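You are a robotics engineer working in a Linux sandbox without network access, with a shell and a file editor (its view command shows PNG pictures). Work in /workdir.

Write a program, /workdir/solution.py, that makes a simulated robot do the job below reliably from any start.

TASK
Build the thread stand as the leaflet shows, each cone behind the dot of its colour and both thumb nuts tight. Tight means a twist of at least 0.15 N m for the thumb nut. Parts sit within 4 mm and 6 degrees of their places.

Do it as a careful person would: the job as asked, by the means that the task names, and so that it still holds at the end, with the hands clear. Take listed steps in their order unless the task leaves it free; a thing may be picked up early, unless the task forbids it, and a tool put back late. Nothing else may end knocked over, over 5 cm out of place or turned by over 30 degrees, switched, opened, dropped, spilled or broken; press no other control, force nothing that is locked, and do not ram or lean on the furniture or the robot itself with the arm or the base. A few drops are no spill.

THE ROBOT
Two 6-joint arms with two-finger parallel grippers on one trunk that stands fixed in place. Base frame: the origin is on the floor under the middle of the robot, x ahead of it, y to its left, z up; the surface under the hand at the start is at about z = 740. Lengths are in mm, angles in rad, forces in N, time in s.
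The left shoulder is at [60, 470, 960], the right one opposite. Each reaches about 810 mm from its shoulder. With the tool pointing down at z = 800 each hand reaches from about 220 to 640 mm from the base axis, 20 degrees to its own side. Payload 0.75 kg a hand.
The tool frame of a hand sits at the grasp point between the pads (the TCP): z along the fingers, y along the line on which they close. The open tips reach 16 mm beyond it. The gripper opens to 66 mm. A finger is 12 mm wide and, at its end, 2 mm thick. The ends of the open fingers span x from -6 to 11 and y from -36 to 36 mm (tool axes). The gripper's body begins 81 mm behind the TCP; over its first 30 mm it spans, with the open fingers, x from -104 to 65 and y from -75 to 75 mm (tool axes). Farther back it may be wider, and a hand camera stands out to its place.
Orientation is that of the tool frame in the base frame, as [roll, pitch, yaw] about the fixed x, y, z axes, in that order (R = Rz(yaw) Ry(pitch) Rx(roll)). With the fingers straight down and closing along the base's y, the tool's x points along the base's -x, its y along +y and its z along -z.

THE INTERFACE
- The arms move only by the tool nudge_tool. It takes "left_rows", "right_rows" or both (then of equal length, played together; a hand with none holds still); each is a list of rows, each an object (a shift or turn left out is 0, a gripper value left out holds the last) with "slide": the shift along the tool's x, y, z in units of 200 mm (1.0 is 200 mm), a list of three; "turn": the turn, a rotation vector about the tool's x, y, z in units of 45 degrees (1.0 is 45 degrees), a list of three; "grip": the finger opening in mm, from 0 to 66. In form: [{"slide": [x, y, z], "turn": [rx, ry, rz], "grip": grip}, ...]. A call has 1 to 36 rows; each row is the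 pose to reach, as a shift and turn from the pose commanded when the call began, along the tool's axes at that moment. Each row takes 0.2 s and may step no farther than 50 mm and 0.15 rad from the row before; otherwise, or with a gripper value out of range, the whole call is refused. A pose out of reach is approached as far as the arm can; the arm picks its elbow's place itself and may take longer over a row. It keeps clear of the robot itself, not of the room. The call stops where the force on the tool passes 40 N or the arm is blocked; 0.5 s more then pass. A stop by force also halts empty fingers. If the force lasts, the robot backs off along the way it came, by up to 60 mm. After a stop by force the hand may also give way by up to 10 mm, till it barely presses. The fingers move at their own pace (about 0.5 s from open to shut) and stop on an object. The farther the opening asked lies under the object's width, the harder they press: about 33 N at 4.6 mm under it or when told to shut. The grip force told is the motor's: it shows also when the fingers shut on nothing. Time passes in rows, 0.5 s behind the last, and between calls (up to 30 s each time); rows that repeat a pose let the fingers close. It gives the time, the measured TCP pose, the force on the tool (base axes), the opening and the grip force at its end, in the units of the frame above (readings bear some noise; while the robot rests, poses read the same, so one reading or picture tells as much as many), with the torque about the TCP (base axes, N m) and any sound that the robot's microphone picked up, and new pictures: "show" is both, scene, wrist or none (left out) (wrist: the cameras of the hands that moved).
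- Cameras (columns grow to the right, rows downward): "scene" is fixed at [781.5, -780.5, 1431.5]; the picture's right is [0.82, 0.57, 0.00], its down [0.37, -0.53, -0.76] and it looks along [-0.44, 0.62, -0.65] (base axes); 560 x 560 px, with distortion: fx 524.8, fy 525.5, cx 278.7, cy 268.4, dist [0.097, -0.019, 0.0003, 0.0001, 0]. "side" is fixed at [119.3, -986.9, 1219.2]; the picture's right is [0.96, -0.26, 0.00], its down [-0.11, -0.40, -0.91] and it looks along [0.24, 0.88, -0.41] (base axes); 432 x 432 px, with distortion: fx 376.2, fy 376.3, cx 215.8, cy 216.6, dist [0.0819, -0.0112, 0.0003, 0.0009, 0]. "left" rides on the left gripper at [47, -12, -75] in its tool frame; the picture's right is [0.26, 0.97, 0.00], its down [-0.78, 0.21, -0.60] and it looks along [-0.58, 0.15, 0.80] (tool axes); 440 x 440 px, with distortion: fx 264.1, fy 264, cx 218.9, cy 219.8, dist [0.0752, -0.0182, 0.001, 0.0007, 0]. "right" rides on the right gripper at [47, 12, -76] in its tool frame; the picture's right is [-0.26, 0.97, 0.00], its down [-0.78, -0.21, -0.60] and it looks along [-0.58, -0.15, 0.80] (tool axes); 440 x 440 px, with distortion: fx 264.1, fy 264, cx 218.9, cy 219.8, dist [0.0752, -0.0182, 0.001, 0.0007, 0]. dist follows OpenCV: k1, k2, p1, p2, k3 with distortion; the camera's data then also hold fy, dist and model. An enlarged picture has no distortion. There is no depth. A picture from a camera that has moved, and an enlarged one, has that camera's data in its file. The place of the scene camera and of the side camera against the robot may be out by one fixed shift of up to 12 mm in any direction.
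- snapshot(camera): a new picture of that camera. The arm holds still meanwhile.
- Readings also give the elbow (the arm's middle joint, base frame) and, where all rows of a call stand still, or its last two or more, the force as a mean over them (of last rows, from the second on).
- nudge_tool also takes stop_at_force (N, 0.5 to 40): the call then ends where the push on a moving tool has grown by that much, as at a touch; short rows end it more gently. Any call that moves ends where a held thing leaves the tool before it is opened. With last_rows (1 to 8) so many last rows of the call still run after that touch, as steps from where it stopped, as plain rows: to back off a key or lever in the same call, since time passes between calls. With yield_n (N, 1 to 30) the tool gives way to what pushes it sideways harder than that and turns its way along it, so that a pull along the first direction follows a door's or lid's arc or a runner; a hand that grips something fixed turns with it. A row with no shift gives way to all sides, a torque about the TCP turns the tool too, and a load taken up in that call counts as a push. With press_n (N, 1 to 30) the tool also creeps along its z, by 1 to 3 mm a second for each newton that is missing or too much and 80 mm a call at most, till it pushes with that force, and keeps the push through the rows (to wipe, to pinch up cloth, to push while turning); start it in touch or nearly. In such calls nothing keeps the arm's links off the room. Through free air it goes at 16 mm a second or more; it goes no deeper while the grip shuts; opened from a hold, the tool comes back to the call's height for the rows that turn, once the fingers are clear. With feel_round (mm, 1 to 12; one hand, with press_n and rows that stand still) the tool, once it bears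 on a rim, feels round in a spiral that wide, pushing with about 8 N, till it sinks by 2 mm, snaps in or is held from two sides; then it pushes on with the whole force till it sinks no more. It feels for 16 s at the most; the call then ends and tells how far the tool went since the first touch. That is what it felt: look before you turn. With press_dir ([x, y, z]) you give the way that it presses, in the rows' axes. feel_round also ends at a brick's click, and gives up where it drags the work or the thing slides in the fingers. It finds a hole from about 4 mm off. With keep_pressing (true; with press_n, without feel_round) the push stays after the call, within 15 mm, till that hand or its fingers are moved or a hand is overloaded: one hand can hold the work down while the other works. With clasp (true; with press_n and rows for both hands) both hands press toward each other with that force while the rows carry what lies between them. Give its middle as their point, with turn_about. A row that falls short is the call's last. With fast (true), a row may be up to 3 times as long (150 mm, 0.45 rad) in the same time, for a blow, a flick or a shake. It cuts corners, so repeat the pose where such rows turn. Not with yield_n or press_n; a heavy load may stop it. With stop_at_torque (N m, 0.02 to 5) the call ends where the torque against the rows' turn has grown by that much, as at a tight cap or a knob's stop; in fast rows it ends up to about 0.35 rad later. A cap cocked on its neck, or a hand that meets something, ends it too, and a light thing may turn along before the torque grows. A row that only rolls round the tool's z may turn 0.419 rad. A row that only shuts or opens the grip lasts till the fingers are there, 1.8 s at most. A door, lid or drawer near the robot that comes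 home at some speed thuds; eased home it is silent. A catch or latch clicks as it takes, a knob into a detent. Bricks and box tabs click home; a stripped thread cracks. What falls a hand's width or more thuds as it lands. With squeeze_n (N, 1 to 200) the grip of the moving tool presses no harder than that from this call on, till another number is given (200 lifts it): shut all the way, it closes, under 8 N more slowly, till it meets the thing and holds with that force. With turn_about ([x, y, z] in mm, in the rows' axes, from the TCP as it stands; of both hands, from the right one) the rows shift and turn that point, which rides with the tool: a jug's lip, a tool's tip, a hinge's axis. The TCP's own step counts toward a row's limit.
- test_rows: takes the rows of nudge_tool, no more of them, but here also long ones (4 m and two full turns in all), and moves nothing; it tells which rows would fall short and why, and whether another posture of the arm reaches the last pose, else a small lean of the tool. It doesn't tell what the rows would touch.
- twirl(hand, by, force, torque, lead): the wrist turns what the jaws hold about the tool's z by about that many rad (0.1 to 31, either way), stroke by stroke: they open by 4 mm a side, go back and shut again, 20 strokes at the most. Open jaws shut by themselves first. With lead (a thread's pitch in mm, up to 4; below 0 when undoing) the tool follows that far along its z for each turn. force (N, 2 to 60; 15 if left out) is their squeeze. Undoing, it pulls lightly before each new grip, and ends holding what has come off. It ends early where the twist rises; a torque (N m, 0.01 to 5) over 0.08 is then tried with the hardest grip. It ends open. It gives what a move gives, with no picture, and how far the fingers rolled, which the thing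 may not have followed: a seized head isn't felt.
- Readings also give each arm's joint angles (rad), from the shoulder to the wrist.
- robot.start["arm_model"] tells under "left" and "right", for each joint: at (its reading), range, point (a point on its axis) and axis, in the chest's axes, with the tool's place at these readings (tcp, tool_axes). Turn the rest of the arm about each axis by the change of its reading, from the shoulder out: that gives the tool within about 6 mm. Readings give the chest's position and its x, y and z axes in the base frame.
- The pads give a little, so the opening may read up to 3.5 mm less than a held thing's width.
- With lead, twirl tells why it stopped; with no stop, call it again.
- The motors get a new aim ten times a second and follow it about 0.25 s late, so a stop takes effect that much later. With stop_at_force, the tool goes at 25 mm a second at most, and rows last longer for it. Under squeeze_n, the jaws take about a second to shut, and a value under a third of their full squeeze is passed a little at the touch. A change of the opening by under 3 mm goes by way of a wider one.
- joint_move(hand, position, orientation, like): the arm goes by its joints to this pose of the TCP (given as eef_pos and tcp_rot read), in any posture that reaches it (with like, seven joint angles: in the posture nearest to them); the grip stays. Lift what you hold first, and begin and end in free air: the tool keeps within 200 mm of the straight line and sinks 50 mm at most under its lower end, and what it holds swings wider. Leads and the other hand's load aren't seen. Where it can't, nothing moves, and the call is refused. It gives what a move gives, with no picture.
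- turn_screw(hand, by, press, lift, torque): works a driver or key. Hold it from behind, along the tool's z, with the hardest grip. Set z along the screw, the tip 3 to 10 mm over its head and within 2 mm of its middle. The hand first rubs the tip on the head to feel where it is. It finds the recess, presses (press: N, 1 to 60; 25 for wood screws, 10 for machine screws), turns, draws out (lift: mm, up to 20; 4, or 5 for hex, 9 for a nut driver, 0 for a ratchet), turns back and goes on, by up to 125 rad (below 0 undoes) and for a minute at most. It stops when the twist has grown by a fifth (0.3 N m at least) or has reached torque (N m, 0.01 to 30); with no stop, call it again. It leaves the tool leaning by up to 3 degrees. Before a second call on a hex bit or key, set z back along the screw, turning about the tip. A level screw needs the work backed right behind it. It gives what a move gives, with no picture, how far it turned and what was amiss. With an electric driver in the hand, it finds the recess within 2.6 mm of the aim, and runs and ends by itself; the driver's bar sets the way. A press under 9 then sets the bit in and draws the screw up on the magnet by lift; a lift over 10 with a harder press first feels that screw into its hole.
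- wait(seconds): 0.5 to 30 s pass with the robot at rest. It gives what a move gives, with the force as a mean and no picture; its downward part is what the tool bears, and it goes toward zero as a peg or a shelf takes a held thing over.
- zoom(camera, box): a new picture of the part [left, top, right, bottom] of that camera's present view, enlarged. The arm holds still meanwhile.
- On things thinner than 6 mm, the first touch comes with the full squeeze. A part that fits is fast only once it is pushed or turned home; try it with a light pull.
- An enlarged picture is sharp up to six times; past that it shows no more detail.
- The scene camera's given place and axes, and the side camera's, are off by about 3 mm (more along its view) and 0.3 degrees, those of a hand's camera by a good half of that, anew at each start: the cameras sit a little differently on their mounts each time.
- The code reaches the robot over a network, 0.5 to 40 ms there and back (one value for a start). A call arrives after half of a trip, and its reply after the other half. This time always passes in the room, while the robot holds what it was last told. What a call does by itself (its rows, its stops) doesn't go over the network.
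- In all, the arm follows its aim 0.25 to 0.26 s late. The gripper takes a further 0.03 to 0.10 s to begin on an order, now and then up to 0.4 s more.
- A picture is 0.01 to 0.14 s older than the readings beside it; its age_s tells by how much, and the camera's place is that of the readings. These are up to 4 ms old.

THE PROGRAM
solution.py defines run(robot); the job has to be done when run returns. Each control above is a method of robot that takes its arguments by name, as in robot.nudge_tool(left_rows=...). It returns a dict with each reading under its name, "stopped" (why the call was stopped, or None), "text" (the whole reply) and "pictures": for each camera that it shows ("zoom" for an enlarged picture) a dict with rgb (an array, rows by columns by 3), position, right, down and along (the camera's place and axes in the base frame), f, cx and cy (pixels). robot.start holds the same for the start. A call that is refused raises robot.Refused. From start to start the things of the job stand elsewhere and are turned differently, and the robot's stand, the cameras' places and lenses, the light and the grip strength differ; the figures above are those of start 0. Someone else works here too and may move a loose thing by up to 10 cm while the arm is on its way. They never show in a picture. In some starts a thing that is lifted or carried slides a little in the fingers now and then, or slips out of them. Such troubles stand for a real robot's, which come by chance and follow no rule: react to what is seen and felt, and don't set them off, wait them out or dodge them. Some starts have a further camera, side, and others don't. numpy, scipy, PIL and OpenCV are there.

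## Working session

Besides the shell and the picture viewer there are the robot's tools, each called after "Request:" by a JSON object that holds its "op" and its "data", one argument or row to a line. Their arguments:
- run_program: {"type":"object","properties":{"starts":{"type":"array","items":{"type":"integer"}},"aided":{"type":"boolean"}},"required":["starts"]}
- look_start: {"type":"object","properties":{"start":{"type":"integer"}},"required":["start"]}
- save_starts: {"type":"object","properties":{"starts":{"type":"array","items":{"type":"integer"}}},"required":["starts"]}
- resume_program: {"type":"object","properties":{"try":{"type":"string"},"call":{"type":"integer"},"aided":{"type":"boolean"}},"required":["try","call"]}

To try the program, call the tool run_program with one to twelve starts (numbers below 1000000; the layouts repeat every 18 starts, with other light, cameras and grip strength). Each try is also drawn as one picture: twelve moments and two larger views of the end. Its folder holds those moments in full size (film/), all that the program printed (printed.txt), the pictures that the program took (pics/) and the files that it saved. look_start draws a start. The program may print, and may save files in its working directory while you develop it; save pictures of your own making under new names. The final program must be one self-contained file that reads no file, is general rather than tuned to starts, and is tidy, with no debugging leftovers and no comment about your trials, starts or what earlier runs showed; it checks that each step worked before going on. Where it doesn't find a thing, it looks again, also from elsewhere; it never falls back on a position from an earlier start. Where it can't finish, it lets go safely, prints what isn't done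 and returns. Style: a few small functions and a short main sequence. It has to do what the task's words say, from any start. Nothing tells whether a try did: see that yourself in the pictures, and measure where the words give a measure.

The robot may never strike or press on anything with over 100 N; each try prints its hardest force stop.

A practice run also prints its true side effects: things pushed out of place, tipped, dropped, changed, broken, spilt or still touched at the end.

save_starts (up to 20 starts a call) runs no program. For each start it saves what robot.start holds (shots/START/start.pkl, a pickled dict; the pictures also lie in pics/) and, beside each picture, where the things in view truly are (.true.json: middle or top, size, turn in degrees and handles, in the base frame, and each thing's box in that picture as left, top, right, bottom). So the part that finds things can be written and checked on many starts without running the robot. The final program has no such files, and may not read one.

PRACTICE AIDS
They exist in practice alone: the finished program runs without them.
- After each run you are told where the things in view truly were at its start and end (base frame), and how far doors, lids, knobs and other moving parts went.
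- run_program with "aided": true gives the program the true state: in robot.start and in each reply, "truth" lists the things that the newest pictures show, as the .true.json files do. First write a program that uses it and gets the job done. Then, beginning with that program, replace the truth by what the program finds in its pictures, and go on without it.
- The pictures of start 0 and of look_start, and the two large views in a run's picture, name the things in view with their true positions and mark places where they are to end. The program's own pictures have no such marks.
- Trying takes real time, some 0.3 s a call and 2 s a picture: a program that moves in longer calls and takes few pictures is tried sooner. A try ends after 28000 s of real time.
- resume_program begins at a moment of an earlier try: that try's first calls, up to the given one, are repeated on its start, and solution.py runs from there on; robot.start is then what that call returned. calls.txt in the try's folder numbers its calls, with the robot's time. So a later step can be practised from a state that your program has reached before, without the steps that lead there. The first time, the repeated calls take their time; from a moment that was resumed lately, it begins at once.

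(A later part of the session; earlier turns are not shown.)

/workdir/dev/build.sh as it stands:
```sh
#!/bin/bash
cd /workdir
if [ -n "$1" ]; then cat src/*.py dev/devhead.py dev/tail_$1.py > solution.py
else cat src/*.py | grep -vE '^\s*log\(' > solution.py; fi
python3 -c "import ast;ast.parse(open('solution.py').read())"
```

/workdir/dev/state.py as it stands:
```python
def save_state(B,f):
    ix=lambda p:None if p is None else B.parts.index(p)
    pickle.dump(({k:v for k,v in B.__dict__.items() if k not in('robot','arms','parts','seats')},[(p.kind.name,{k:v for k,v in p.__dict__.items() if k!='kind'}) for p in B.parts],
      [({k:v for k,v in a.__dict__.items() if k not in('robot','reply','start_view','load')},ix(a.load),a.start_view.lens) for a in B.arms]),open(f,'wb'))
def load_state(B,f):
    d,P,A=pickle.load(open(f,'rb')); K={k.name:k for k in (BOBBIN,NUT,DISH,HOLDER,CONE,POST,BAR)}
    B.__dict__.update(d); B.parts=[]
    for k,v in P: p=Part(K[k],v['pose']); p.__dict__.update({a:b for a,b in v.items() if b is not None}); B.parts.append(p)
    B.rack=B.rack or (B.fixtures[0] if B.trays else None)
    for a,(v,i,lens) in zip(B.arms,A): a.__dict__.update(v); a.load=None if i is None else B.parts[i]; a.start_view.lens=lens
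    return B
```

Request:
{"op": "run_program", "data": {
  "starts": [198,199,200,201,202,203,204,205,206,207,208,209]
}}

```text
start 198: the program ran to its end; ended at 402 s after 569 calls; force stops 3, the hardest at 40 N; side effects: none; picture: runs/034_start198/film.png
truly, at the start (base frame, mm): thread stand base middle [381.0, 11.0, 790.0], turned -102.0 degrees; cone dish middle [489.0, -505.0, 749.0], turned 79.0 degrees; cone holder middle [248.0, 303.0, 766.0], turned -91.0 degrees; yellow overlock cone middle [490.0, 394.0, 802.0], turned -112.0 degrees; cone dish middle [252.0, -263.0, 755.0], turned -90.0 degrees; cone holder middle [250.0, 413.0, 766.0], turned -91.0 degrees; green overlock cone middle [487.0, 298.0, 802.0], turned -91.0 degrees; cone dish middle [353.0, -284.0, 755.0], turned 41.0 degrees; cone holder middle [316.0, 272.0, 766.0], turned 66.0 degrees; red overlock cone middle [402.0, 410.0, 802.0], turned -91.0 degrees; cone dish middle [595.0, -387.0, 749.0], turned -104.0 degrees; cone holder middle [321.0, 377.0, 766.0], turned 168.0 degrees; blue overlock cone middle [399.0, 300.0, 802.0], turned -91.0 degrees; thread guide bar middle [215.0, 14.0, 764.0], turned -92.0 degrees; square post middle [478.0, -268.0, 856.0], turned -90.0 degrees; square post middle [478.0, -368.0, 856.0], turned -90.0 degrees
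truly, at the end (base frame, mm): thread stand base middle [381.0, 11.0, 790.0], turned -102.0 degrees; cone dish middle [489.0, -505.0, 749.0], turned 79.0 degrees; cone holder middle [248.0, 303.0, 766.0], turned -91.0 degrees; yellow overlock cone middle [490.0, 394.0, 802.0], turned -112.0 degrees; cone dish middle [376.0, -267.0, 755.0], turned -50.0 degrees; cone holder middle [250.0, 413.0, 766.0], turned -91.0 degrees; green overlock cone middle [487.0, 298.0, 802.0], turned -91.0 degrees; cone dish middle [468.0, -216.0, 755.0], turned 82.0 degrees; cone holder middle [316.0, 272.0, 766.0], turned 66.0 degrees; red overlock cone middle [402.0, 410.0, 802.0], turned -91.0 degrees; cone dish middle [624.0, -387.0, 749.0], turned -123.0 degrees; cone holder middle [321.0, 377.0, 766.0], turned 168.0 degrees; blue overlock cone middle [399.0, 300.0, 802.0], turned -91.0 degrees; thread guide bar middle [215.0, 14.0, 764.0], turned -92.0 degrees; square post middle [549.0, -117.0, 856.0], turned -46.0 degrees; square post middle [618.0, -189.0, 856.0], turned -46.0 degrees
Trying again, as the bobbin has been moved.
Trying again, as the bobbin does not keep still.
Trying again, as stopped in row 6 (right hand): the force on the tool passed its limit at 40 N (the readings are from after the stop); the commanded pose is now the measured one.
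Trying again, as stopped in row 5 (right hand): the force on the tool passed its limit at 40 N (the readings are from after the stop); the commanded pose is now the measured one.
Stopped: stopped in row 6 (right hand): the force on the tool passed its limit at 40 N (the readings are from after the stop); the commanded pose is now the measured one. Not done: bobbin, dish, dish, dish, dish, holder, holder, holder, holder, cone, cone, cone, cone, post, post, guide bar, thumb nut, thumb nut.

start 199: the program ran to its end; ended at 1065 s after 987 calls; force stops 0; side effects: none; picture: runs/034_start199/film.png
truly, at the start (base frame, mm): thread stand base middle [450.0, 66.0, 790.0], turned -103.0 degrees; cone dish middle [394.0, -446.0, 749.0], turned -61.0 degrees; cone holder middle [308.0, 316.0, 766.0], turned -101.0 degrees; yellow overlock cone middle [532.0, 462.0, 802.0], turned -19.0 degrees; cone dish middle [302.0, -213.0, 755.0], turned -90.0 degrees; cone holder middle [317.0, 424.0, 766.0], turned 102.0 degrees; green overlock cone middle [528.0, 333.0, 802.0], turned -90.0 degrees; cone dish middle [399.0, -323.0, 755.0], turned -90.0 degrees; cone holder middle [647.0, 412.0, 760.0], turned 136.0 degrees; red overlock cone middle [440.0, 443.0, 802.0], turned -90.0 degrees; cone dish middle [737.0, -328.0, 749.0], turned -102.0 degrees; cone holder middle [642.0, 333.0, 760.0], turned -110.0 degrees; blue overlock cone middle [440.0, 333.0, 802.0], turned -90.0 degrees; thread guide bar middle [257.0, 64.0, 764.0], turned -93.0 degrees; square post middle [528.0, -218.0, 856.0], turned -90.0 degrees; square post middle [528.0, -318.0, 856.0], turned -90.0 degrees
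truly, at the end (base frame, mm): thread stand base middle [451.0, 66.0, 790.0], turned -103.0 degrees; cone dish middle [438.0, -44.0, 765.0], turned -25.0 degrees; cone holder middle [438.0, -44.0, 794.0], turned 78.0 degrees; yellow overlock cone middle [486.0, 169.0, 815.0], turned -61.0 degrees; cone dish middle [486.0, 170.0, 765.0], turned -46.0 degrees; cone holder middle [470.0, 98.0, 794.0], turned 70.0 degrees; green overlock cone middle [471.0, 98.0, 815.0], turned -115.0 degrees; cone dish middle [469.0, 98.0, 765.0], turned -42.0 degrees; cone holder middle [486.0, 170.0, 794.0], turned 100.0 degrees; red overlock cone middle [453.0, 28.0, 815.0], turned -131.0 degrees; cone dish middle [453.0, 28.0, 765.0], turned -26.0 degrees; cone holder middle [453.0, 28.0, 794.0], turned -156.0 degrees; blue overlock cone middle [439.0, -45.0, 815.0], turned -132.0 degrees; thread guide bar middle [462.0, 64.0, 960.0], turned -103.0 degrees; square post middle [497.0, 220.0, 866.0], turned -15.0 degrees; square post middle [426.0, -93.0, 866.0], turned -14.0 degrees
A thumb nut bears a twist of 0.24 N m.
A thumb nut bears a twist of 0.25 N m.
The thread stand is built.

start 200: the program ran to its end; ended at 948 s after 872 calls; force stops 0; side effects: none; picture: runs/034_start200/film.png
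truly, at the start (base frame, mm): thread stand base middle [452.0, 58.0, 790.0], turned -96.0 degrees; cone dish middle [308.0, -458.0, 749.0], turned 45.0 degrees; cone holder middle [288.0, 333.0, 766.0], turned -90.0 degrees; yellow overlock cone middle [528.0, 443.0, 802.0], turned -90.0 degrees; cone dish middle [640.0, -380.0, 749.0], turned -147.0 degrees; cone holder middle [444.0, 548.0, 760.0], turned 133.0 degrees; green overlock cone middle [528.0, 333.0, 802.0], turned -90.0 degrees; cone dish middle [425.0, -317.0, 755.0], turned 111.0 degrees; cone holder middle [638.0, 348.0, 760.0], turned -1.0 degrees; red overlock cone middle [440.0, 443.0, 802.0], turned -90.0 degrees; cone dish middle [323.0, -241.0, 755.0], turned 87.0 degrees; cone holder middle [360.0, 443.0, 766.0], turned -90.0 degrees; blue overlock cone middle [440.0, 333.0, 802.0], turned -90.0 degrees; thread guide bar middle [278.0, 52.0, 764.0], turned -94.0 degrees; square post middle [528.0, -218.0, 856.0], turned -90.0 degrees; square post middle [528.0, -318.0, 856.0], turned -90.0 degrees
truly, at the end (base frame, mm): thread stand base middle [452.0, 58.0, 790.0], turned -96.0 degrees; cone dish middle [451.0, -52.0, 765.0], turned 93.0 degrees; cone holder middle [450.0, -52.0, 794.0], turned -61.0 degrees; yellow overlock cone middle [475.0, 166.0, 815.0], turned -130.0 degrees; cone dish middle [459.0, 20.0, 765.0], turned -99.0 degrees; cone holder middle [475.0, 166.0, 794.0], turned 91.0 degrees; green overlock cone middle [466.0, 92.0, 815.0], turned -110.0 degrees; cone dish middle [467.0, 93.0, 765.0], turned 155.0 degrees; cone holder middle [459.0, 21.0, 794.0], turned -26.0 degrees; red overlock cone middle [460.0, 21.0, 815.0], turned -139.0 degrees; cone dish middle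 [475.0, 165.0, 765.0], turned 96.0 degrees; cone holder middle [467.0, 93.0, 794.0], turned -119.0 degrees; blue overlock cone middle [449.0, -51.0, 815.0], turned 74.0 degrees; thread guide bar middle [462.0, 57.0, 960.0], turned -96.0 degrees; square post middle [481.0, 216.0, 866.0], turned -8.0 degrees; square post middle [445.0, -103.0, 866.0], turned -9.0 degrees
A thumb nut bears a twist of 0.25 N m.
A thumb nut bears a twist of 0.23 N m.
The thread stand is built.

start 201: the program ran to its end; ended at 979 s after 891 calls; force stops 0; side effects: none; picture: runs/034_start201/film.png
truly, at the start (base frame, mm): thread stand base middle [445.0, 44.0, 790.0], turned -91.0 degrees; cone dish middle [302.0, -323.0, 755.0], turned -90.0 degrees; cone holder middle [298.0, 344.0, 766.0], turned -88.0 degrees; yellow overlock cone middle [533.0, 452.0, 802.0], turned -91.0 degrees; cone dish middle [302.0, -213.0, 755.0], turned -90.0 degrees; cone holder middle [294.0, 453.0, 766.0], turned -88.0 degrees; green overlock cone middle [538.0, 353.0, 802.0], turned -88.0 degrees; cone dish middle [399.0, -323.0, 755.0], turned -90.0 degrees; cone holder middle [372.0, 313.0, 766.0], turned 110.0 degrees; red overlock cone middle [445.0, 460.0, 802.0], turned -88.0 degrees; cone dish middle [388.0, -220.0, 755.0], turned 5.0 degrees; cone holder middle [362.0, 437.0, 766.0], turned 140.0 degrees; blue overlock cone middle [450.0, 350.0, 802.0], turned -88.0 degrees; thread guide bar middle [261.0, 72.0, 764.0], turned -96.0 degrees; square post middle [528.0, -218.0, 856.0], turned -90.0 degrees; square post middle [528.0, -318.0, 856.0], turned -90.0 degrees
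truly, at the end (base frame, mm): thread stand base middle [445.0, 44.0, 790.0], turned -91.0 degrees; cone dish middle [454.0, -65.0, 765.0], turned -69.0 degrees; cone holder middle [456.0, 7.0, 794.0], turned -50.0 degrees; yellow overlock cone middle [457.0, 154.0, 815.0], turned -144.0 degrees; cone dish middle [457.0, 81.0, 765.0], turned -65.0 degrees; cone holder middle [457.0, 154.0, 794.0], turned -128.0 degrees; green overlock cone middle [457.0, 81.0, 815.0], turned -118.0 degrees; cone dish middle [455.0, 7.0, 765.0], turned 100.0 degrees; cone holder middle [454.0, -66.0, 794.0], turned -69.0 degrees; red overlock cone middle [456.0, 7.0, 815.0], turned -131.0 degrees; cone dish middle [457.0, 153.0, 765.0], turned 34.0 degrees; cone holder middle [456.0, 80.0, 794.0], turned 112.0 degrees; blue overlock cone middle [454.0, -66.0, 815.0], turned 80.0 degrees; thread guide bar middle [456.0, 46.0, 960.0], turned -91.0 degrees; square post middle [458.0, 205.0, 866.0], turned -2.0 degrees; square post middle [454.0, -116.0, 866.0], turned -93.0 degrees
A thumb nut bears a twist of 0.23 N m.
A thumb nut bears a twist of 0.26 N m.
The thread stand is built.

start 202: the program ran to its end; ended at 986 s after 883 calls; force stops 0; side effects: none; picture: runs/034_start202/film.png
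truly, at the start (base frame, mm): thread stand base middle [438.0, 74.0, 790.0], turned -90.0 degrees; cone dish middle [302.0, -323.0, 755.0], turned -90.0 degrees; cone holder middle [498.0, 592.0, 760.0], turned 162.0 degrees; yellow overlock cone middle [528.0, 443.0, 802.0], turned -90.0 degrees; cone dish middle [302.0, -213.0, 755.0], turned -90.0 degrees; cone holder middle [394.0, 535.0, 760.0], turned 91.0 degrees; green overlock cone middle [528.0, 333.0, 802.0], turned -90.0 degrees; cone dish middle [399.0, -323.0, 755.0], turned -90.0 degrees; cone holder middle [311.0, 304.0, 766.0], turned -45.0 degrees; red overlock cone middle [440.0, 443.0, 802.0], turned -90.0 degrees; cone dish middle [624.0, -320.0, 749.0], turned -51.0 degrees; cone holder middle [652.0, 398.0, 760.0], turned -144.0 degrees; blue overlock cone middle [437.0, 304.0, 802.0], turned 167.0 degrees; thread guide bar middle [298.0, 64.0, 764.0], turned -96.0 degrees; square post middle [528.0, -218.0, 856.0], turned -90.0 degrees; square post middle [528.0, -318.0, 856.0], turned -90.0 degrees
truly, at the end (base frame, mm): thread stand base middle [438.0, 74.0, 790.0], turned -90.0 degrees; cone dish middle [450.0, 38.0, 765.0], turned 138.0 degrees; yellow overlock cone middle [448.0, 184.0, 815.0], turned -126.0 degrees; cone dish middle [449.0, 184.0, 765.0], turned -164.0 degrees; green overlock cone middle [449.0, 111.0, 815.0], turned -118.0 degrees; cone dish middle [450.0, 111.0, 765.0], turned 30.0 degrees; cone holder middle [450.0, -35.0, 794.0], turned 101.0 degrees; red overlock cone middle [450.0, 36.0, 815.0], turned -133.0 degrees; cone dish middle [449.0, -36.0, 765.0], turned -53.0 degrees; cone holder middle [450.0, 37.0, 794.0], turned 173.0 degrees; blue overlock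 cone middle [451.0, -36.0, 815.0], turned 137.0 degrees; thread guide bar middle [449.0, 74.0, 960.0], turned -90.0 degrees; square post middle [449.0, 235.0, 866.0], turned -2.0 degrees; square post middle [449.0, -86.0, 866.0], turned -93.0 degrees; bobbin middle [402.0, 75.0, 761.0], turned 48.0 degrees; thumb nut middle [449.0, 235.0, 971.0], turned 80.0 degrees
A thumb nut bears a twist of 0.25 N m.
A thumb nut bears a twist of 0.30 N m.
The thread stand is built.

start 203: the program ran to its end; ended at 1010 s after 907 calls; force stops 0; side effects: none; picture: runs/034_start203/film.png
truly, at the start (base frame, mm): thread stand base middle [462.0, 57.0, 790.0], turned -87.0 degrees; cone dish middle [302.0, -323.0, 755.0], turned -90.0 degrees; cone holder middle [362.0, 543.0, 760.0], turned 80.0 degrees; yellow overlock cone middle [528.0, 443.0, 802.0], turned -90.0 degrees; cone dish middle [369.0, -447.0, 749.0], turned 75.0 degrees; cone holder middle [288.0, 443.0, 766.0], turned -90.0 degrees; green overlock cone middle [528.0, 333.0, 802.0], turned -90.0 degrees; cone dish middle [702.0, -265.0, 749.0], turned 26.0 degrees; cone holder middle [329.0, 336.0, 766.0], turned -84.0 degrees; red overlock cone middle [440.0, 443.0, 802.0], turned -90.0 degrees; cone dish middle [470.0, -337.0, 755.0], turned 2.0 degrees; cone holder middle [360.0, 443.0, 766.0], turned -90.0 degrees; blue overlock cone middle [440.0, 333.0, 802.0], turned -90.0 degrees; thread guide bar middle [278.0, 49.0, 764.0], turned -97.0 degrees; square post middle [528.0, -218.0, 856.0], turned -90.0 degrees; square post middle [528.0, -318.0, 856.0], turned -90.0 degrees
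truly, at the end (base frame, mm): thread stand base middle [453.0, 54.0, 790.0], turned -91.0 degrees; cone dish middle [463.0, 17.0, 765.0], turned 79.0 degrees; cone holder middle [464.0, 163.0, 794.0], turned 37.0 degrees; yellow overlock cone middle [465.0, 162.0, 815.0], turned -118.0 degrees; cone dish middle [463.0, -55.0, 765.0], turned 114.0 degrees; cone holder middle [464.0, 90.0, 794.0], turned -127.0 degrees; green overlock cone middle [463.0, 89.0, 815.0], turned -120.0 degrees; cone dish middle [465.0, 163.0, 765.0], turned 124.0 degrees; cone holder middle [463.0, -56.0, 794.0], turned 92.0 degrees; red overlock cone middle [464.0, 17.0, 815.0], turned -140.0 degrees; cone dish middle [464.0, 90.0, 765.0], turned 121.0 degrees; cone holder middle [464.0, 17.0, 794.0], turned -127.0 degrees; blue overlock cone middle [464.0, -56.0, 815.0], turned 29.0 degrees; thread guide bar middle [463.0, 53.0, 960.0], turned -90.0 degrees; square post middle [465.0, 214.0, 866.0], turned -3.0 degrees; square post middle [462.0, -106.0, 866.0], turned -93.0 degrees
A thumb nut bears a twist of 0.28 N m.
A thumb nut bears a twist of 0.26 N m.
The thread stand is built.

start 204: the program ran to its end; ended at 1024 s after 939 calls; force stops 0; side effects: none; picture: runs/034_start204/film.png
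truly, at the start (base frame, mm): thread stand base middle [459.0, 60.0, 790.0], turned -90.0 degrees; cone dish middle [302.0, -323.0, 755.0], turned -90.0 degrees; cone holder middle [289.0, 341.0, 766.0], turned -87.0 degrees; yellow overlock cone middle [524.0, 463.0, 802.0], turned -87.0 degrees; cone dish middle [302.0, -213.0, 755.0], turned -90.0 degrees; cone holder middle [376.0, 549.0, 760.0], turned -149.0 degrees; green overlock cone middle [529.0, 353.0, 802.0], turned -87.0 degrees; cone dish middle [450.0, -305.0, 755.0], turned -121.0 degrees; cone holder middle [316.0, 414.0, 766.0], turned -81.0 degrees; red overlock cone middle [441.0, 433.0, 802.0], turned -164.0 degrees; cone dish middle [399.0, -213.0, 755.0], turned -90.0 degrees; cone holder middle [651.0, 348.0, 760.0], turned -175.0 degrees; blue overlock cone middle [441.0, 349.0, 802.0], turned -87.0 degrees; thread guide bar middle [250.0, 79.0, 764.0], turned -88.0 degrees; square post middle [528.0, -218.0, 856.0], turned -90.0 degrees; square post middle [528.0, -318.0, 856.0], turned -90.0 degrees
truly, at the end (base frame, mm): thread stand base middle [453.0, 58.0, 790.0], turned -92.0 degrees; cone dish middle [459.0, -52.0, 765.0], turned 164.0 degrees; cone holder middle [459.0, -51.0, 794.0], turned 170.0 degrees; yellow overlock cone middle [468.0, 167.0, 815.0], turned -119.0 degrees; cone dish middle [466.0, 94.0, 765.0], turned -65.0 degrees; cone holder middle [468.0, 167.0, 794.0], turned 141.0 degrees; green overlock cone middle [463.0, 95.0, 815.0], turned -119.0 degrees; cone dish middle [463.0, 21.0, 765.0], turned 43.0 degrees; cone holder middle [465.0, 95.0, 794.0], turned -119.0 degrees; red overlock cone middle [462.0, 21.0, 815.0], turned 152.0 degrees; cone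 dish middle [468.0, 167.0, 765.0], turned -29.0 degrees; cone holder middle [462.0, 21.0, 794.0], turned 155.0 degrees; blue overlock cone middle [459.0, -51.0, 815.0], turned 23.0 degrees; thread guide bar middle [464.0, 58.0, 960.0], turned -92.0 degrees; square post middle [470.0, 218.0, 866.0], turned -4.0 degrees; square post middle [457.0, -102.0, 866.0], turned -95.0 degrees
A thumb nut bears a twist of 0.24 N m.
A thumb nut bears a twist of 0.24 N m.
The thread stand is built.

start 205: the program ran to its end; ended at 1074 s after 1030 calls; force stops 0; side effects: none; picture: runs/034_start205/film.png
truly, at the start (base frame, mm): thread stand base middle [449.0, 119.0, 790.0], turned -91.0 degrees; cone dish middle [302.0, -273.0, 755.0], turned -90.0 degrees; cone holder middle [288.0, 388.0, 766.0], turned -92.0 degrees; yellow overlock cone middle [531.0, 491.0, 802.0], turned -92.0 degrees; cone dish middle [711.0, -213.0, 749.0], turned -8.0 degrees; cone holder middle [291.0, 498.0, 766.0], turned -92.0 degrees; green overlock cone middle [528.0, 381.0, 802.0], turned -92.0 degrees; cone dish middle [346.0, -425.0, 749.0], turned -94.0 degrees; cone holder middle [360.0, 386.0, 766.0], turned -92.0 degrees; red overlock cone middle [443.0, 494.0, 802.0], turned -92.0 degrees; cone dish middle [399.0, -163.0, 755.0], turned -90.0 degrees; cone holder middle [464.0, 578.0, 760.0], turned 43.0 degrees; blue overlock cone middle [440.0, 384.0, 802.0], turned -92.0 degrees; thread guide bar middle [284.0, 98.0, 764.0], turned -89.0 degrees; square post middle [528.0, -168.0, 856.0], turned -90.0 degrees; square post middle [528.0, -268.0, 856.0], turned -90.0 degrees
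truly, at the end (base frame, mm): thread stand base middle [428.0, 98.0, 790.0], turned -96.0 degrees; cone dish middle [443.0, 133.0, 765.0], turned 174.0 degrees; cone holder middle [435.0, 61.0, 794.0], turned -118.0 degrees; yellow overlock cone middle [451.0, 206.0, 815.0], turned -126.0 degrees; cone dish middle [435.0, 61.0, 765.0], turned 12.0 degrees; cone holder middle [443.0, 133.0, 794.0], turned -135.0 degrees; green overlock cone middle [444.0, 133.0, 815.0], turned -108.0 degrees; cone dish middle [427.0, -12.0, 765.0], turned 78.0 degrees; cone holder middle [427.0, -11.0, 794.0], turned -133.0 degrees; red overlock cone middle [435.0, 61.0, 815.0], turned -140.0 degrees; cone dish middle [451.0, 205.0, 765.0], turned -110.0 degrees; cone holder middle [451.0, 206.0, 794.0], turned 76.0 degrees; blue overlock cone middle [428.0, -11.0, 815.0], turned 97.0 degrees; thread guide bar middle [440.0, 98.0, 960.0], turned -96.0 degrees; square post middle [456.0, 256.0, 866.0], turned -9.0 degrees; square post middle [422.0, -62.0, 866.0], turned -9.0 degrees
Trying again, as the cone is not where it was.
A thumb nut bears a twist of 0.29 N m.
A thumb nut bears a twist of 0.27 N m.
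The thread stand is built.

start 206: the program ran to its end; ended at 1079 s after 1009 calls; force stops 0; side effects: none; picture: runs/034_start206/film.png
truly, at the start (base frame, mm): thread stand base middle [470.0, 2.0, 790.0], turned -95.0 degrees; cone dish middle [352.0, -373.0, 755.0], turned -90.0 degrees; cone holder middle [345.0, 283.0, 766.0], turned -89.0 degrees; yellow overlock cone middle [584.0, 396.0, 802.0], turned -89.0 degrees; cone dish middle [454.0, -254.0, 755.0], turned -62.0 degrees; cone holder middle [695.0, 263.0, 760.0], turned -77.0 degrees; green overlock cone middle [585.0, 286.0, 802.0], turned -89.0 degrees; cone dish middle [783.0, -420.0, 749.0], turned 156.0 degrees; cone holder middle [417.0, 283.0, 766.0], turned -89.0 degrees; red overlock cone middle [479.0, 417.0, 802.0], turned 65.0 degrees; cone dish middle [470.0, -357.0, 755.0], turned 109.0 degrees; cone holder middle [394.0, 424.0, 766.0], turned -46.0 degrees; blue overlock cone middle [497.0, 285.0, 802.0], turned -89.0 degrees; thread guide bar middle [324.0, -1.0, 764.0], turned -84.0 degrees; square post middle [578.0, -268.0, 856.0], turned -90.0 degrees; square post middle [578.0, -368.0, 856.0], turned -90.0 degrees
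truly, at the end (base frame, mm): thread stand base middle [470.0, 2.0, 790.0], turned -95.0 degrees; cone dish middle [478.0, -36.0, 765.0], turned -70.0 degrees; cone holder middle [478.0, -36.0, 794.0], turned 109.0 degrees; yellow overlock cone middle [492.0, 109.0, 815.0], turned -122.0 degrees; cone dish middle [492.0, 109.0, 765.0], turned -54.0 degrees; cone holder middle [484.0, 37.0, 794.0], turned -73.0 degrees; green overlock cone middle [484.0, 38.0, 815.0], turned 101.0 degrees; cone dish middle [470.0, -108.0, 765.0], turned 106.0 degrees; cone holder middle [470.0, -108.0, 794.0], turned -118.0 degrees; red overlock cone middle [477.0, -36.0, 815.0], turned -147.0 degrees; cone dish middle [485.0, 37.0, 765.0], turned -147.0 degrees; cone holder middle [492.0, 109.0, 794.0], turned -103.0 degrees; blue overlock cone middle [469.0, -107.0, 815.0], turned 131.0 degrees; thread guide bar middle [482.0, 1.0, 960.0], turned -95.0 degrees; square post middle [496.0, 160.0, 866.0], turned -8.0 degrees; square post middle [466.0, -158.0, 866.0], turned -98.0 degrees
Trying again, as the bobbin is not where it was.
A thumb nut bears a twist of 0.30 N m.
A thumb nut bears a twist of 0.28 N m.
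The thread stand is built.

start 207: the program ran to its end; ended at 957 s after 904 calls; force stops 0; side effects: none; picture: runs/034_start207/film.png
truly, at the start (base frame, mm): thread stand base middle [375.0, 3.0, 790.0], turned 99.0 degrees; cone dish middle [316.0, -381.0, 755.0], turned -42.0 degrees; cone holder middle [238.0, 283.0, 766.0], turned -90.0 degrees; yellow overlock cone middle [478.0, 393.0, 802.0], turned -90.0 degrees; cone dish middle [252.0, -263.0, 755.0], turned -90.0 degrees; cone holder middle [316.0, 395.0, 766.0], turned -177.0 degrees; green overlock cone middle [478.0, 283.0, 802.0], turned -90.0 degrees; cone dish middle [609.0, -438.0, 749.0], turned 112.0 degrees; cone holder middle [400.0, 486.0, 760.0], turned -112.0 degrees; red overlock cone middle [390.0, 393.0, 802.0], turned -90.0 degrees; cone dish middle [349.0, -263.0, 755.0], turned -90.0 degrees; cone holder middle [576.0, 364.0, 760.0], turned -175.0 degrees; blue overlock cone middle [390.0, 283.0, 802.0], turned -90.0 degrees; thread guide bar middle [229.0, 20.0, 764.0], turned -87.0 degrees; square post middle [478.0, -268.0, 856.0], turned -90.0 degrees; square post middle [478.0, -368.0, 856.0], turned -90.0 degrees
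truly, at the end (base frame, mm): thread stand base middle [375.0, 3.0, 790.0], turned 99.0 degrees; cone dish middle [371.0, -35.0, 765.0], turned -10.0 degrees; cone holder middle [383.0, -107.0, 794.0], turned 46.0 degrees; yellow overlock cone middle [382.0, -106.0, 815.0], turned 23.0 degrees; cone dish middle [346.0, 110.0, 765.0], turned 129.0 degrees; cone holder middle [370.0, -35.0, 794.0], turned 107.0 degrees; green overlock cone middle [370.0, -36.0, 815.0], turned -125.0 degrees; cone dish middle [383.0, -107.0, 765.0], turned 165.0 degrees; cone holder middle [347.0, 110.0, 794.0], turned 158.0 degrees; red overlock cone middle [359.0, 37.0, 815.0], turned -128.0 degrees; cone dish middle [358.0, 37.0, 765.0], turned -82.0 degrees; cone holder middle [359.0, 37.0, 794.0], turned 152.0 degrees; blue overlock cone middle [347.0, 109.0, 815.0], turned -111.0 degrees; thread guide bar middle [365.0, 2.0, 960.0], turned -81.0 degrees; square post middle [338.0, 159.0, 866.0], turned -83.0 degrees; square post middle [391.0, -157.0, 866.0], turned -83.0 degrees
Trying again, as the dish is not where it was.
A thumb nut bears a twist of 0.25 N m.
A thumb nut bears a twist of 0.23 N m.
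The thread stand is built.

start 208: the program ran to its end; ended at 687 s after 891 calls; force stops 5, the hardest at 56 N; side effects: none; picture: runs/034_start208/film.png
truly, at the start (base frame, mm): thread stand base middle [459.0, 110.0, 790.0], turned -90.0 degrees; cone dish middle [302.0, -273.0, 755.0], turned -90.0 degrees; cone holder middle [327.0, 356.0, 766.0], turned 142.0 degrees; yellow overlock cone middle [521.0, 486.0, 802.0], turned -89.0 degrees; cone dish middle [424.0, -412.0, 749.0], turned -39.0 degrees; cone holder middle [281.0, 483.0, 766.0], turned -89.0 degrees; green overlock cone middle [530.0, 362.0, 802.0], turned -156.0 degrees; cone dish middle [399.0, -273.0, 755.0], turned -90.0 degrees; cone holder middle [430.0, 602.0, 760.0], turned 145.0 degrees; red overlock cone middle [433.0, 485.0, 802.0], turned -89.0 degrees; cone dish middle [400.0, -139.0, 755.0], turned -74.0 degrees; cone holder middle [360.0, 448.0, 766.0], turned 41.0 degrees; blue overlock cone middle [435.0, 375.0, 802.0], turned -89.0 degrees; thread guide bar middle [278.0, 107.0, 764.0], turned -94.0 degrees; square post middle [528.0, -168.0, 856.0], turned -90.0 degrees; square post middle [528.0, -268.0, 856.0], turned -90.0 degrees
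truly, at the end (base frame, mm): thread stand base middle [437.0, 93.0, 790.0], turned -97.0 degrees; cone dish middle [305.0, -272.0, 755.0], turned -91.0 degrees; cone holder middle [327.0, 356.0, 766.0], turned 142.0 degrees; yellow overlock cone middle [521.0, 486.0, 802.0], turned -89.0 degrees; cone dish middle [424.0, -412.0, 749.0], turned -39.0 degrees; cone holder middle [281.0, 483.0, 766.0], turned -89.0 degrees; green overlock cone middle [530.0, 362.0, 802.0], turned -156.0 degrees; cone dish middle [452.0, 129.0, 765.0], turned -94.0 degrees; cone holder middle [430.0, 602.0, 760.0], turned 145.0 degrees; red overlock cone middle [433.0, 485.0, 802.0], turned -89.0 degrees; cone dish middle [462.0, 201.0, 765.0], turned -105.0 degrees; cone holder middle [360.0, 448.0, 766.0], turned 41.0 degrees; blue overlock cone middle [435.0, 375.0, 802.0], turned -89.0 degrees; thread guide bar middle [278.0, 107.0, 764.0], turned -94.0 degrees; square post middle [528.0, -167.0, 856.0], turned -90.0 degrees; square post middle [528.0, -267.0, 856.0], turned -90.0 degrees
Trying again, as the bobbin is not where it was.
Trying again, as stopped in row 2 (right hand): the force on the tool passed its limit at 48 N (the readings are from after the stop); the commanded pose is now the measured one.
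Trying again, as stopped in row 2 (right hand): the force on the tool passed its limit at 46 N (the readings are from after the stop); the commanded pose is now the measured one.
Trying again, as stopped in row 2 (right hand): the force on the tool passed its limit at 49 N (the readings are from after the stop); the commanded pose is now the measured one.
Trying again, as stopped in row 1 (right hand): the force on the tool passed its limit at 52 N (the readings are from after the stop); the commanded pose is now the measured one.
Stopped: stopped in row 1 (right hand): the force on the tool passed its limit at 56 N (the readings are from after the stop); the commanded pose is now the measured one. Not done: dish, dish, holder, holder, holder, holder, cone, cone, cone, cone, post, post, guide bar, thumb nut, thumb nut.

start 209: the program ran to its end; ended at 1011 s after 971 calls; force stops 0; side effects: none; picture: runs/034_start209/film.png
truly, at the start (base frame, mm): thread stand base middle [388.0, 56.0, 790.0], turned -95.0 degrees; cone dish middle [345.0, -314.0, 755.0], turned 33.0 degrees; cone holder middle [245.0, 340.0, 766.0], turned -91.0 degrees; yellow overlock cone middle [486.0, 448.0, 802.0], turned -91.0 degrees; cone dish middle [252.0, -213.0, 755.0], turned -90.0 degrees; cone holder middle [246.0, 450.0, 766.0], turned -91.0 degrees; green overlock cone middle [485.0, 338.0, 802.0], turned -91.0 degrees; cone dish middle [589.0, -248.0, 749.0], turned 113.0 degrees; cone holder middle [317.0, 340.0, 766.0], turned -91.0 degrees; red overlock cone middle [398.0, 449.0, 802.0], turned -91.0 degrees; cone dish middle [349.0, -213.0, 755.0], turned -90.0 degrees; cone holder middle [436.0, 545.0, 760.0], turned -119.0 degrees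; blue overlock cone middle [397.0, 339.0, 802.0], turned -91.0 degrees; thread guide bar middle [255.0, 56.0, 764.0], turned -95.0 degrees; square post middle [478.0, -218.0, 856.0], turned -90.0 degrees; square post middle [478.0, -318.0, 856.0], turned -90.0 degrees
truly, at the end (base frame, mm): thread stand base middle [388.0, 56.0, 790.0], turned -95.0 degrees; cone dish middle [391.0, -53.0, 765.0], turned 58.0 degrees; cone holder middle [397.0, 19.0, 794.0], turned -103.0 degrees; yellow overlock cone middle [407.0, 165.0, 815.0], turned -123.0 degrees; cone dish middle [402.0, 91.0, 765.0], turned -151.0 degrees; cone holder middle [402.0, 92.0, 794.0], turned -134.0 degrees; green overlock cone middle [403.0, 91.0, 815.0], turned -127.0 degrees; cone dish middle [396.0, 19.0, 765.0], turned 143.0 degrees; cone holder middle [390.0, -53.0, 794.0], turned -134.0 degrees; red overlock cone middle [397.0, 20.0, 815.0], turned -140.0 degrees; cone dish middle [408.0, 164.0, 765.0], turned -104.0 degrees; cone holder middle [408.0, 165.0, 794.0], turned 168.0 degrees; blue overlock cone middle [392.0, -53.0, 815.0], turned 20.0 degrees; thread guide bar middle [398.0, 54.0, 960.0], turned -95.0 degrees; square post middle [412.0, 215.0, 866.0], turned -7.0 degrees; square post middle [386.0, -104.0, 866.0], turned -7.0 degrees
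Trying again, as the cone is not where it was.
A thumb nut bears a twist of 0.23 N m.
A thumb nut bears a twist of 0.23 N m.
The thread stand is built.
```

View /workdir/runs/034_start198/film.png

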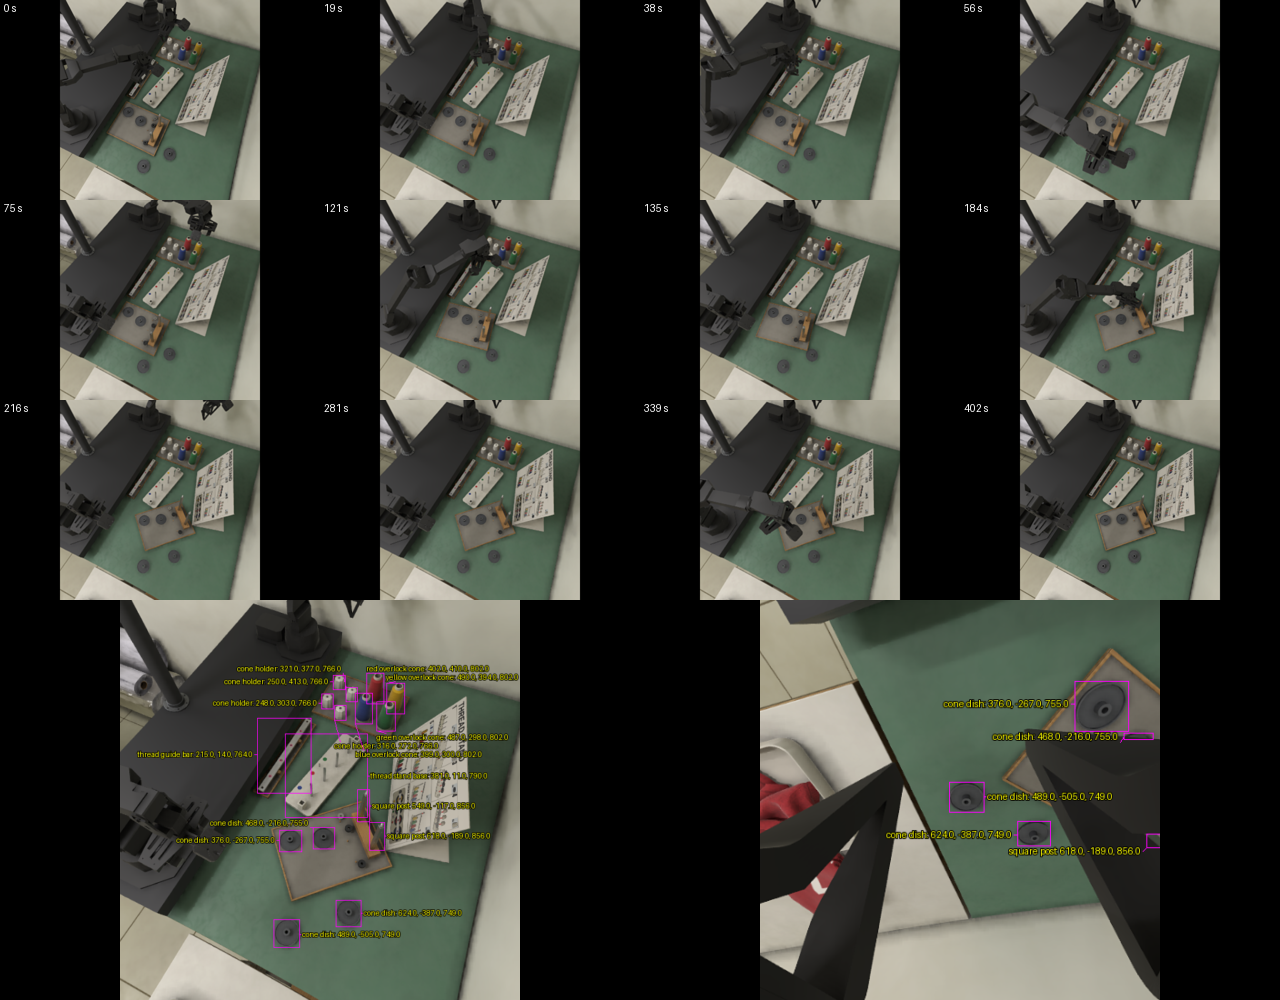

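```bash
cd /workdir && ls runs/034_start198 | head -20; ls runs/034_start198/pics | wc -l; head -c 1500 runs/034_start198/calls.txt; cat dev/replay.py
```

```text
calls.txt
film
film.png
pics
printed.txt
solution.py
798
1 0.8 s joint_move
2 1.5 s joint_move
3 3.2 s nudge_tool
4 5.0 s nudge_tool
5 5.0 s zoom
6 7.8 s nudge_tool
7 7.8 s zoom
8 9.6 s nudge_tool
9 9.6 s zoom
10 11.4 s nudge_tool
11 11.4 s zoom
12 13.2 s nudge_tool
13 13.2 s zoom
14 15.0 s nudge_tool
15 15.0 s zoom
16 17.0 s nudge_tool
17 17.1 s zoom
18 19.0 s nudge_tool
19 19.1 s zoom
20 21.1 s nudge_tool
21 21.1 s zoom
22 23.2 s nudge_tool
23 23.3 s zoom
24 25.9 s nudge_tool
25 27.8 s nudge_tool
26 27.8 s zoom
27 30.6 s nudge_tool
28 30.6 s zoom
29 32.4 s nudge_tool
30 32.4 s zoom
31 34.2 s nudge_tool
32 34.2 s zoom
33 36.1 s nudge_tool
34 36.1 s zoom
35 37.9 s nudge_tool
36 38.0 s zoom
37 40.0 s nudge_tool
38 40.0 s zoom
39 42.0 s nudge_tool
40 42.0 s zoom
41 44.0 s nudge_tool
42 44.0 s zoom
43 46.2 s nudge_tool
44 46.2 s zoom
45 48.8 s nudge_tool
46 48.8 s zoom
47 48.8 s zoom
48 48.8 s zoom
49 48.8 s zoom
50 50.1 s nudge_tool
51 50.1 s zoom
52 50.1 s zoom
53 50.1 s zoom
54 50.2 s zoom
55 51.5 s nudge_tool
56 51.5 s zoom
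57 51.6 s zoom
58 51.6 s zoom
59 51.6 s zoom
60 53.0 s nudge_tool
61 53.0 s zoom
62 53.0 s zoom
63 53.0 s zoom
64 53.0 s zoom
65 54.4 s nudge_tool
66 54.4 s zoom
67 54.4 s zoom
68 54.5 s zoom
69 54.5 s zoom
70 55.6 s nudge_tool
71 55.6 s zoom
72 55.7 s zoom
73 55.7 s zoom
74 55.7 s zoom
75 57.0 s nudge_tool
76 57.1 s zoom
77 57.1 s zoom
78 57.1 s zoom
79 57.1 s zoom
80 59.1 s nudge_tool
81 59.1 s zoom
82 59.1 s zoom
83 59.1 s zoom
84 59.2 s zoom
85 60.5 s nudge_tool
86 60.5 s zoom
87 60.6 s zoom
88 60.6 s zoom
# usage: replay.py run call[,call..] -> runs/RUN/state<call>.pkl (bench state just before the call after it)
import os,sys,glob,pickle,tempfile
os.environ['OPENBLAS_NUM_THREADS']='1'
R='/workdir/runs/'+sys.argv[1]; CALLS=sorted(map(int,sys.argv[2].split(',')))
from functools import partial
exec(compile(open(R+'/solution.py').read(),R+'/solution.py','exec'))
exec(open('/workdir/dev/state.py').read())
os.chdir(tempfile.mkdtemp())
OLD=pickle.load(open(R+'/log.pkl','rb')); PICS=sorted(glob.glob(R+'/pics/*_zoom.png'),key=lambda f:int(os.path.basename(f).split('_')[0]))
rgb=lambda f:cv2.imread(f)[:,:,::-1].copy()
BB=[]; init=Bench.__init__
def init2(s,r): init(s,r); BB.append(s)
Bench.__init__=init2
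class Replay:
    class Refused(Exception): pass
    def __init__(s):
        s.start=OLD[0][2]; s.i=0
        for k,v in s.start['pictures'].items(): v['rgb']=rgb(f'{R}/pics/000_{k}.png')
    def __getattr__(s,name):
        def f(**kw):
            if kw.get('camera')=='scene' and kw.get('box')==[130,70,530,470]: return {'pictures':{'zoom':{'rgb':rgb(PICS.pop(0))}}}
            if s.i in CALLS:
                save_state(BB[0],f'{R}/state{s.i}.pkl')
                if s.i==CALLS[-1]: os._exit(0)
            s.i+=1; n,k,r,_=OLD[s.i]; assert n==name,(s.i,n,name)
            if name=='zoom': r['pictures']['zoom']['rgb']=rgb(PICS.pop(0))
            return r
        return f
run(Replay()); print('ran to the end',open('out.txt').read()[-200:])
```

```bash
cd /workdir && dev/build.sh f
```

```text
(no output)
```

Request:
{"op": "run_program", "data": {
  "starts": [198,208],
  "aided": true
}}

```text
start 198: the program ran to its end; ended at 725 s after 976 calls; force stops 3, the hardest at 46 N; side effects: none; picture: runs/035_start198/film.png
truly, at the start (base frame, mm): thread stand base middle [381.0, 11.0, 790.0], turned -102.0 degrees; cone dish middle [489.0, -505.0, 749.0], turned 79.0 degrees; cone holder middle [248.0, 303.0, 766.0], turned -91.0 degrees; yellow overlock cone middle [490.0, 394.0, 802.0], turned -112.0 degrees; cone dish middle [252.0, -263.0, 755.0], turned -90.0 degrees; cone holder middle [250.0, 413.0, 766.0], turned -91.0 degrees; green overlock cone middle [487.0, 298.0, 802.0], turned -91.0 degrees; cone dish middle [353.0, -284.0, 755.0], turned 41.0 degrees; cone holder middle [316.0, 272.0, 766.0], turned 66.0 degrees; red overlock cone middle [402.0, 410.0, 802.0], turned -91.0 degrees; cone dish middle [595.0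, -387.0, 749.0], turned -104.0 degrees; cone holder middle [321.0, 377.0, 766.0], turned 168.0 degrees; blue overlock cone middle [399.0, 300.0, 802.0], turned -91.0 degrees; thread guide bar middle [215.0, 14.0, 764.0], turned -92.0 degrees; square post middle [478.0, -268.0, 856.0], turned -90.0 degrees; square post middle [478.0, -368.0, 856.0], turned -90.0 degrees
truly, at the end (base frame, mm): thread stand base middle [381.0, 11.0, 790.0], turned -102.0 degrees; cone dish middle [384.0, -27.0, 765.0], turned -113.0 degrees; cone holder middle [248.0, 303.0, 766.0], turned -91.0 degrees; yellow overlock cone middle [490.0, 394.0, 802.0], turned -112.0 degrees; cone dish middle [400.0, 45.0, 765.0], turned -30.0 degrees; cone holder middle [250.0, 413.0, 766.0], turned -91.0 degrees; green overlock cone middle [487.0, 298.0, 802.0], turned -91.0 degrees; cone dish middle [415.0, 116.0, 765.0], turned 146.0 degrees; cone holder middle [316.0, 272.0, 766.0], turned 66.0 degrees; red overlock cone middle [402.0, 410.0, 802.0], turned -91.0 degrees; cone dish middle [675.0, -851.0, 749.0], turned 10.0 degrees; cone holder middle [321.0, 377.0, 766.0], turned 168.0 degrees; blue overlock cone middle [399.0, 300.0, 802.0], turned -91.0 degrees; thread guide bar middle [215.0, 14.0, 764.0], turned -92.0 degrees; square post middle [666.0, -665.0, 856.0], turned -111.0 degrees; square post middle [630.0, -759.0, 856.0], turned -111.0 degrees
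Trying again, as stopped in row 7 (right hand): the force on the tool passed its limit at 40 N (the readings are from after the stop); the commanded pose is now the measured one.
Trying again, as the bobbin does not keep still.
Trying again, as stopped in row 13 (right hand): the force on the tool passed its limit at 46 N (the readings are from after the stop); the commanded pose is now the measured one.
Trying again, as stopped in row 15 (right hand): the force on the tool passed its limit at 42 N (the readings are from after the stop); the commanded pose is now the measured one.
Trying again, as no dish was found.
Trying again, as the fingers do not get round the thumb nut.
Trying again, as no dish was found.
Stopped: no dish was found. Not done: dish, holder, holder, holder, holder, cone, cone, cone, cone, post, post, guide bar, thumb nut, thumb nut.

start 208: the program ran to its end; ended at 599 s after 779 calls; force stops 5, the hardest at 50 N; side effects: none; picture: runs/035_start208/film.png
truly, at the start (base frame, mm): thread stand base middle [459.0, 110.0, 790.0], turned -90.0 degrees; cone dish middle [302.0, -273.0, 755.0], turned -90.0 degrees; cone holder middle [327.0, 356.0, 766.0], turned 142.0 degrees; yellow overlock cone middle [521.0, 486.0, 802.0], turned -89.0 degrees; cone dish middle [424.0, -412.0, 749.0], turned -39.0 degrees; cone holder middle [281.0, 483.0, 766.0], turned -89.0 degrees; green overlock cone middle [530.0, 362.0, 802.0], turned -156.0 degrees; cone dish middle [399.0, -273.0, 755.0], turned -90.0 degrees; cone holder middle [430.0, 602.0, 760.0], turned 145.0 degrees; red overlock cone middle [433.0, 485.0, 802.0], turned -89.0 degrees; cone dish middle [400.0, -139.0, 755.0], turned -74.0 degrees; cone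 holder middle [360.0, 448.0, 766.0], turned 41.0 degrees; blue overlock cone middle [435.0, 375.0, 802.0], turned -89.0 degrees; thread guide bar middle [278.0, 107.0, 764.0], turned -94.0 degrees; square post middle [528.0, -168.0, 856.0], turned -90.0 degrees; square post middle [528.0, -268.0, 856.0], turned -90.0 degrees
truly, at the end (base frame, mm): thread stand base middle [438.0, 92.0, 790.0], turned -97.0 degrees; cone dish middle [303.0, -278.0, 755.0], turned -89.0 degrees; cone holder middle [327.0, 356.0, 766.0], turned 142.0 degrees; yellow overlock cone middle [521.0, 486.0, 802.0], turned -89.0 degrees; cone dish middle [424.0, -412.0, 749.0], turned -39.0 degrees; cone holder middle [281.0, 483.0, 766.0], turned -89.0 degrees; green overlock cone middle [530.0, 362.0, 802.0], turned -156.0 degrees; cone dish middle [453.0, 127.0, 765.0], turned -93.0 degrees; cone holder middle [430.0, 602.0, 760.0], turned 145.0 degrees; red overlock cone middle [433.0, 485.0, 802.0], turned -89.0 degrees; cone dish middle [462.0, 199.0, 765.0], turned -120.0 degrees; cone holder middle [360.0, 448.0, 766.0], turned 41.0 degrees; blue overlock cone middle [435.0, 375.0, 802.0], turned -89.0 degrees; thread guide bar middle [278.0, 107.0, 764.0], turned -94.0 degrees; square post middle [528.0, -168.0, 856.0], turned -90.0 degrees; square post middle [528.0, -268.0, 856.0], turned -90.0 degrees
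Trying again, as stopped in row 1 (right hand): the force on the tool passed its limit at 50 N (the readings are from after the stop); the commanded pose is now the measured one.
Trying again, as stopped in row 1 (right hand): the force on the tool passed its limit at 44 N (the readings are from after the stop); the commanded pose is now the measured one.
Trying again, as stopped in row 1 (right hand): the force on the tool passed its limit at 49 N (the readings are from after the stop); the commanded pose is now the measured one.
Trying again, as stopped in row 2 (right hand): the force on the tool passed its limit at 42 N (the readings are from after the stop); the commanded pose is now the measured one.
Stopped: stopped in row 2 (right hand): the force on the tool passed its limit at 47 N (the readings are from after the stop); the commanded pose is now the measured one. Not done: dish, dish, holder, holder, holder, holder, cone, cone, cone, cone, post, post, guide bar, thumb nut, thumb nut.
```

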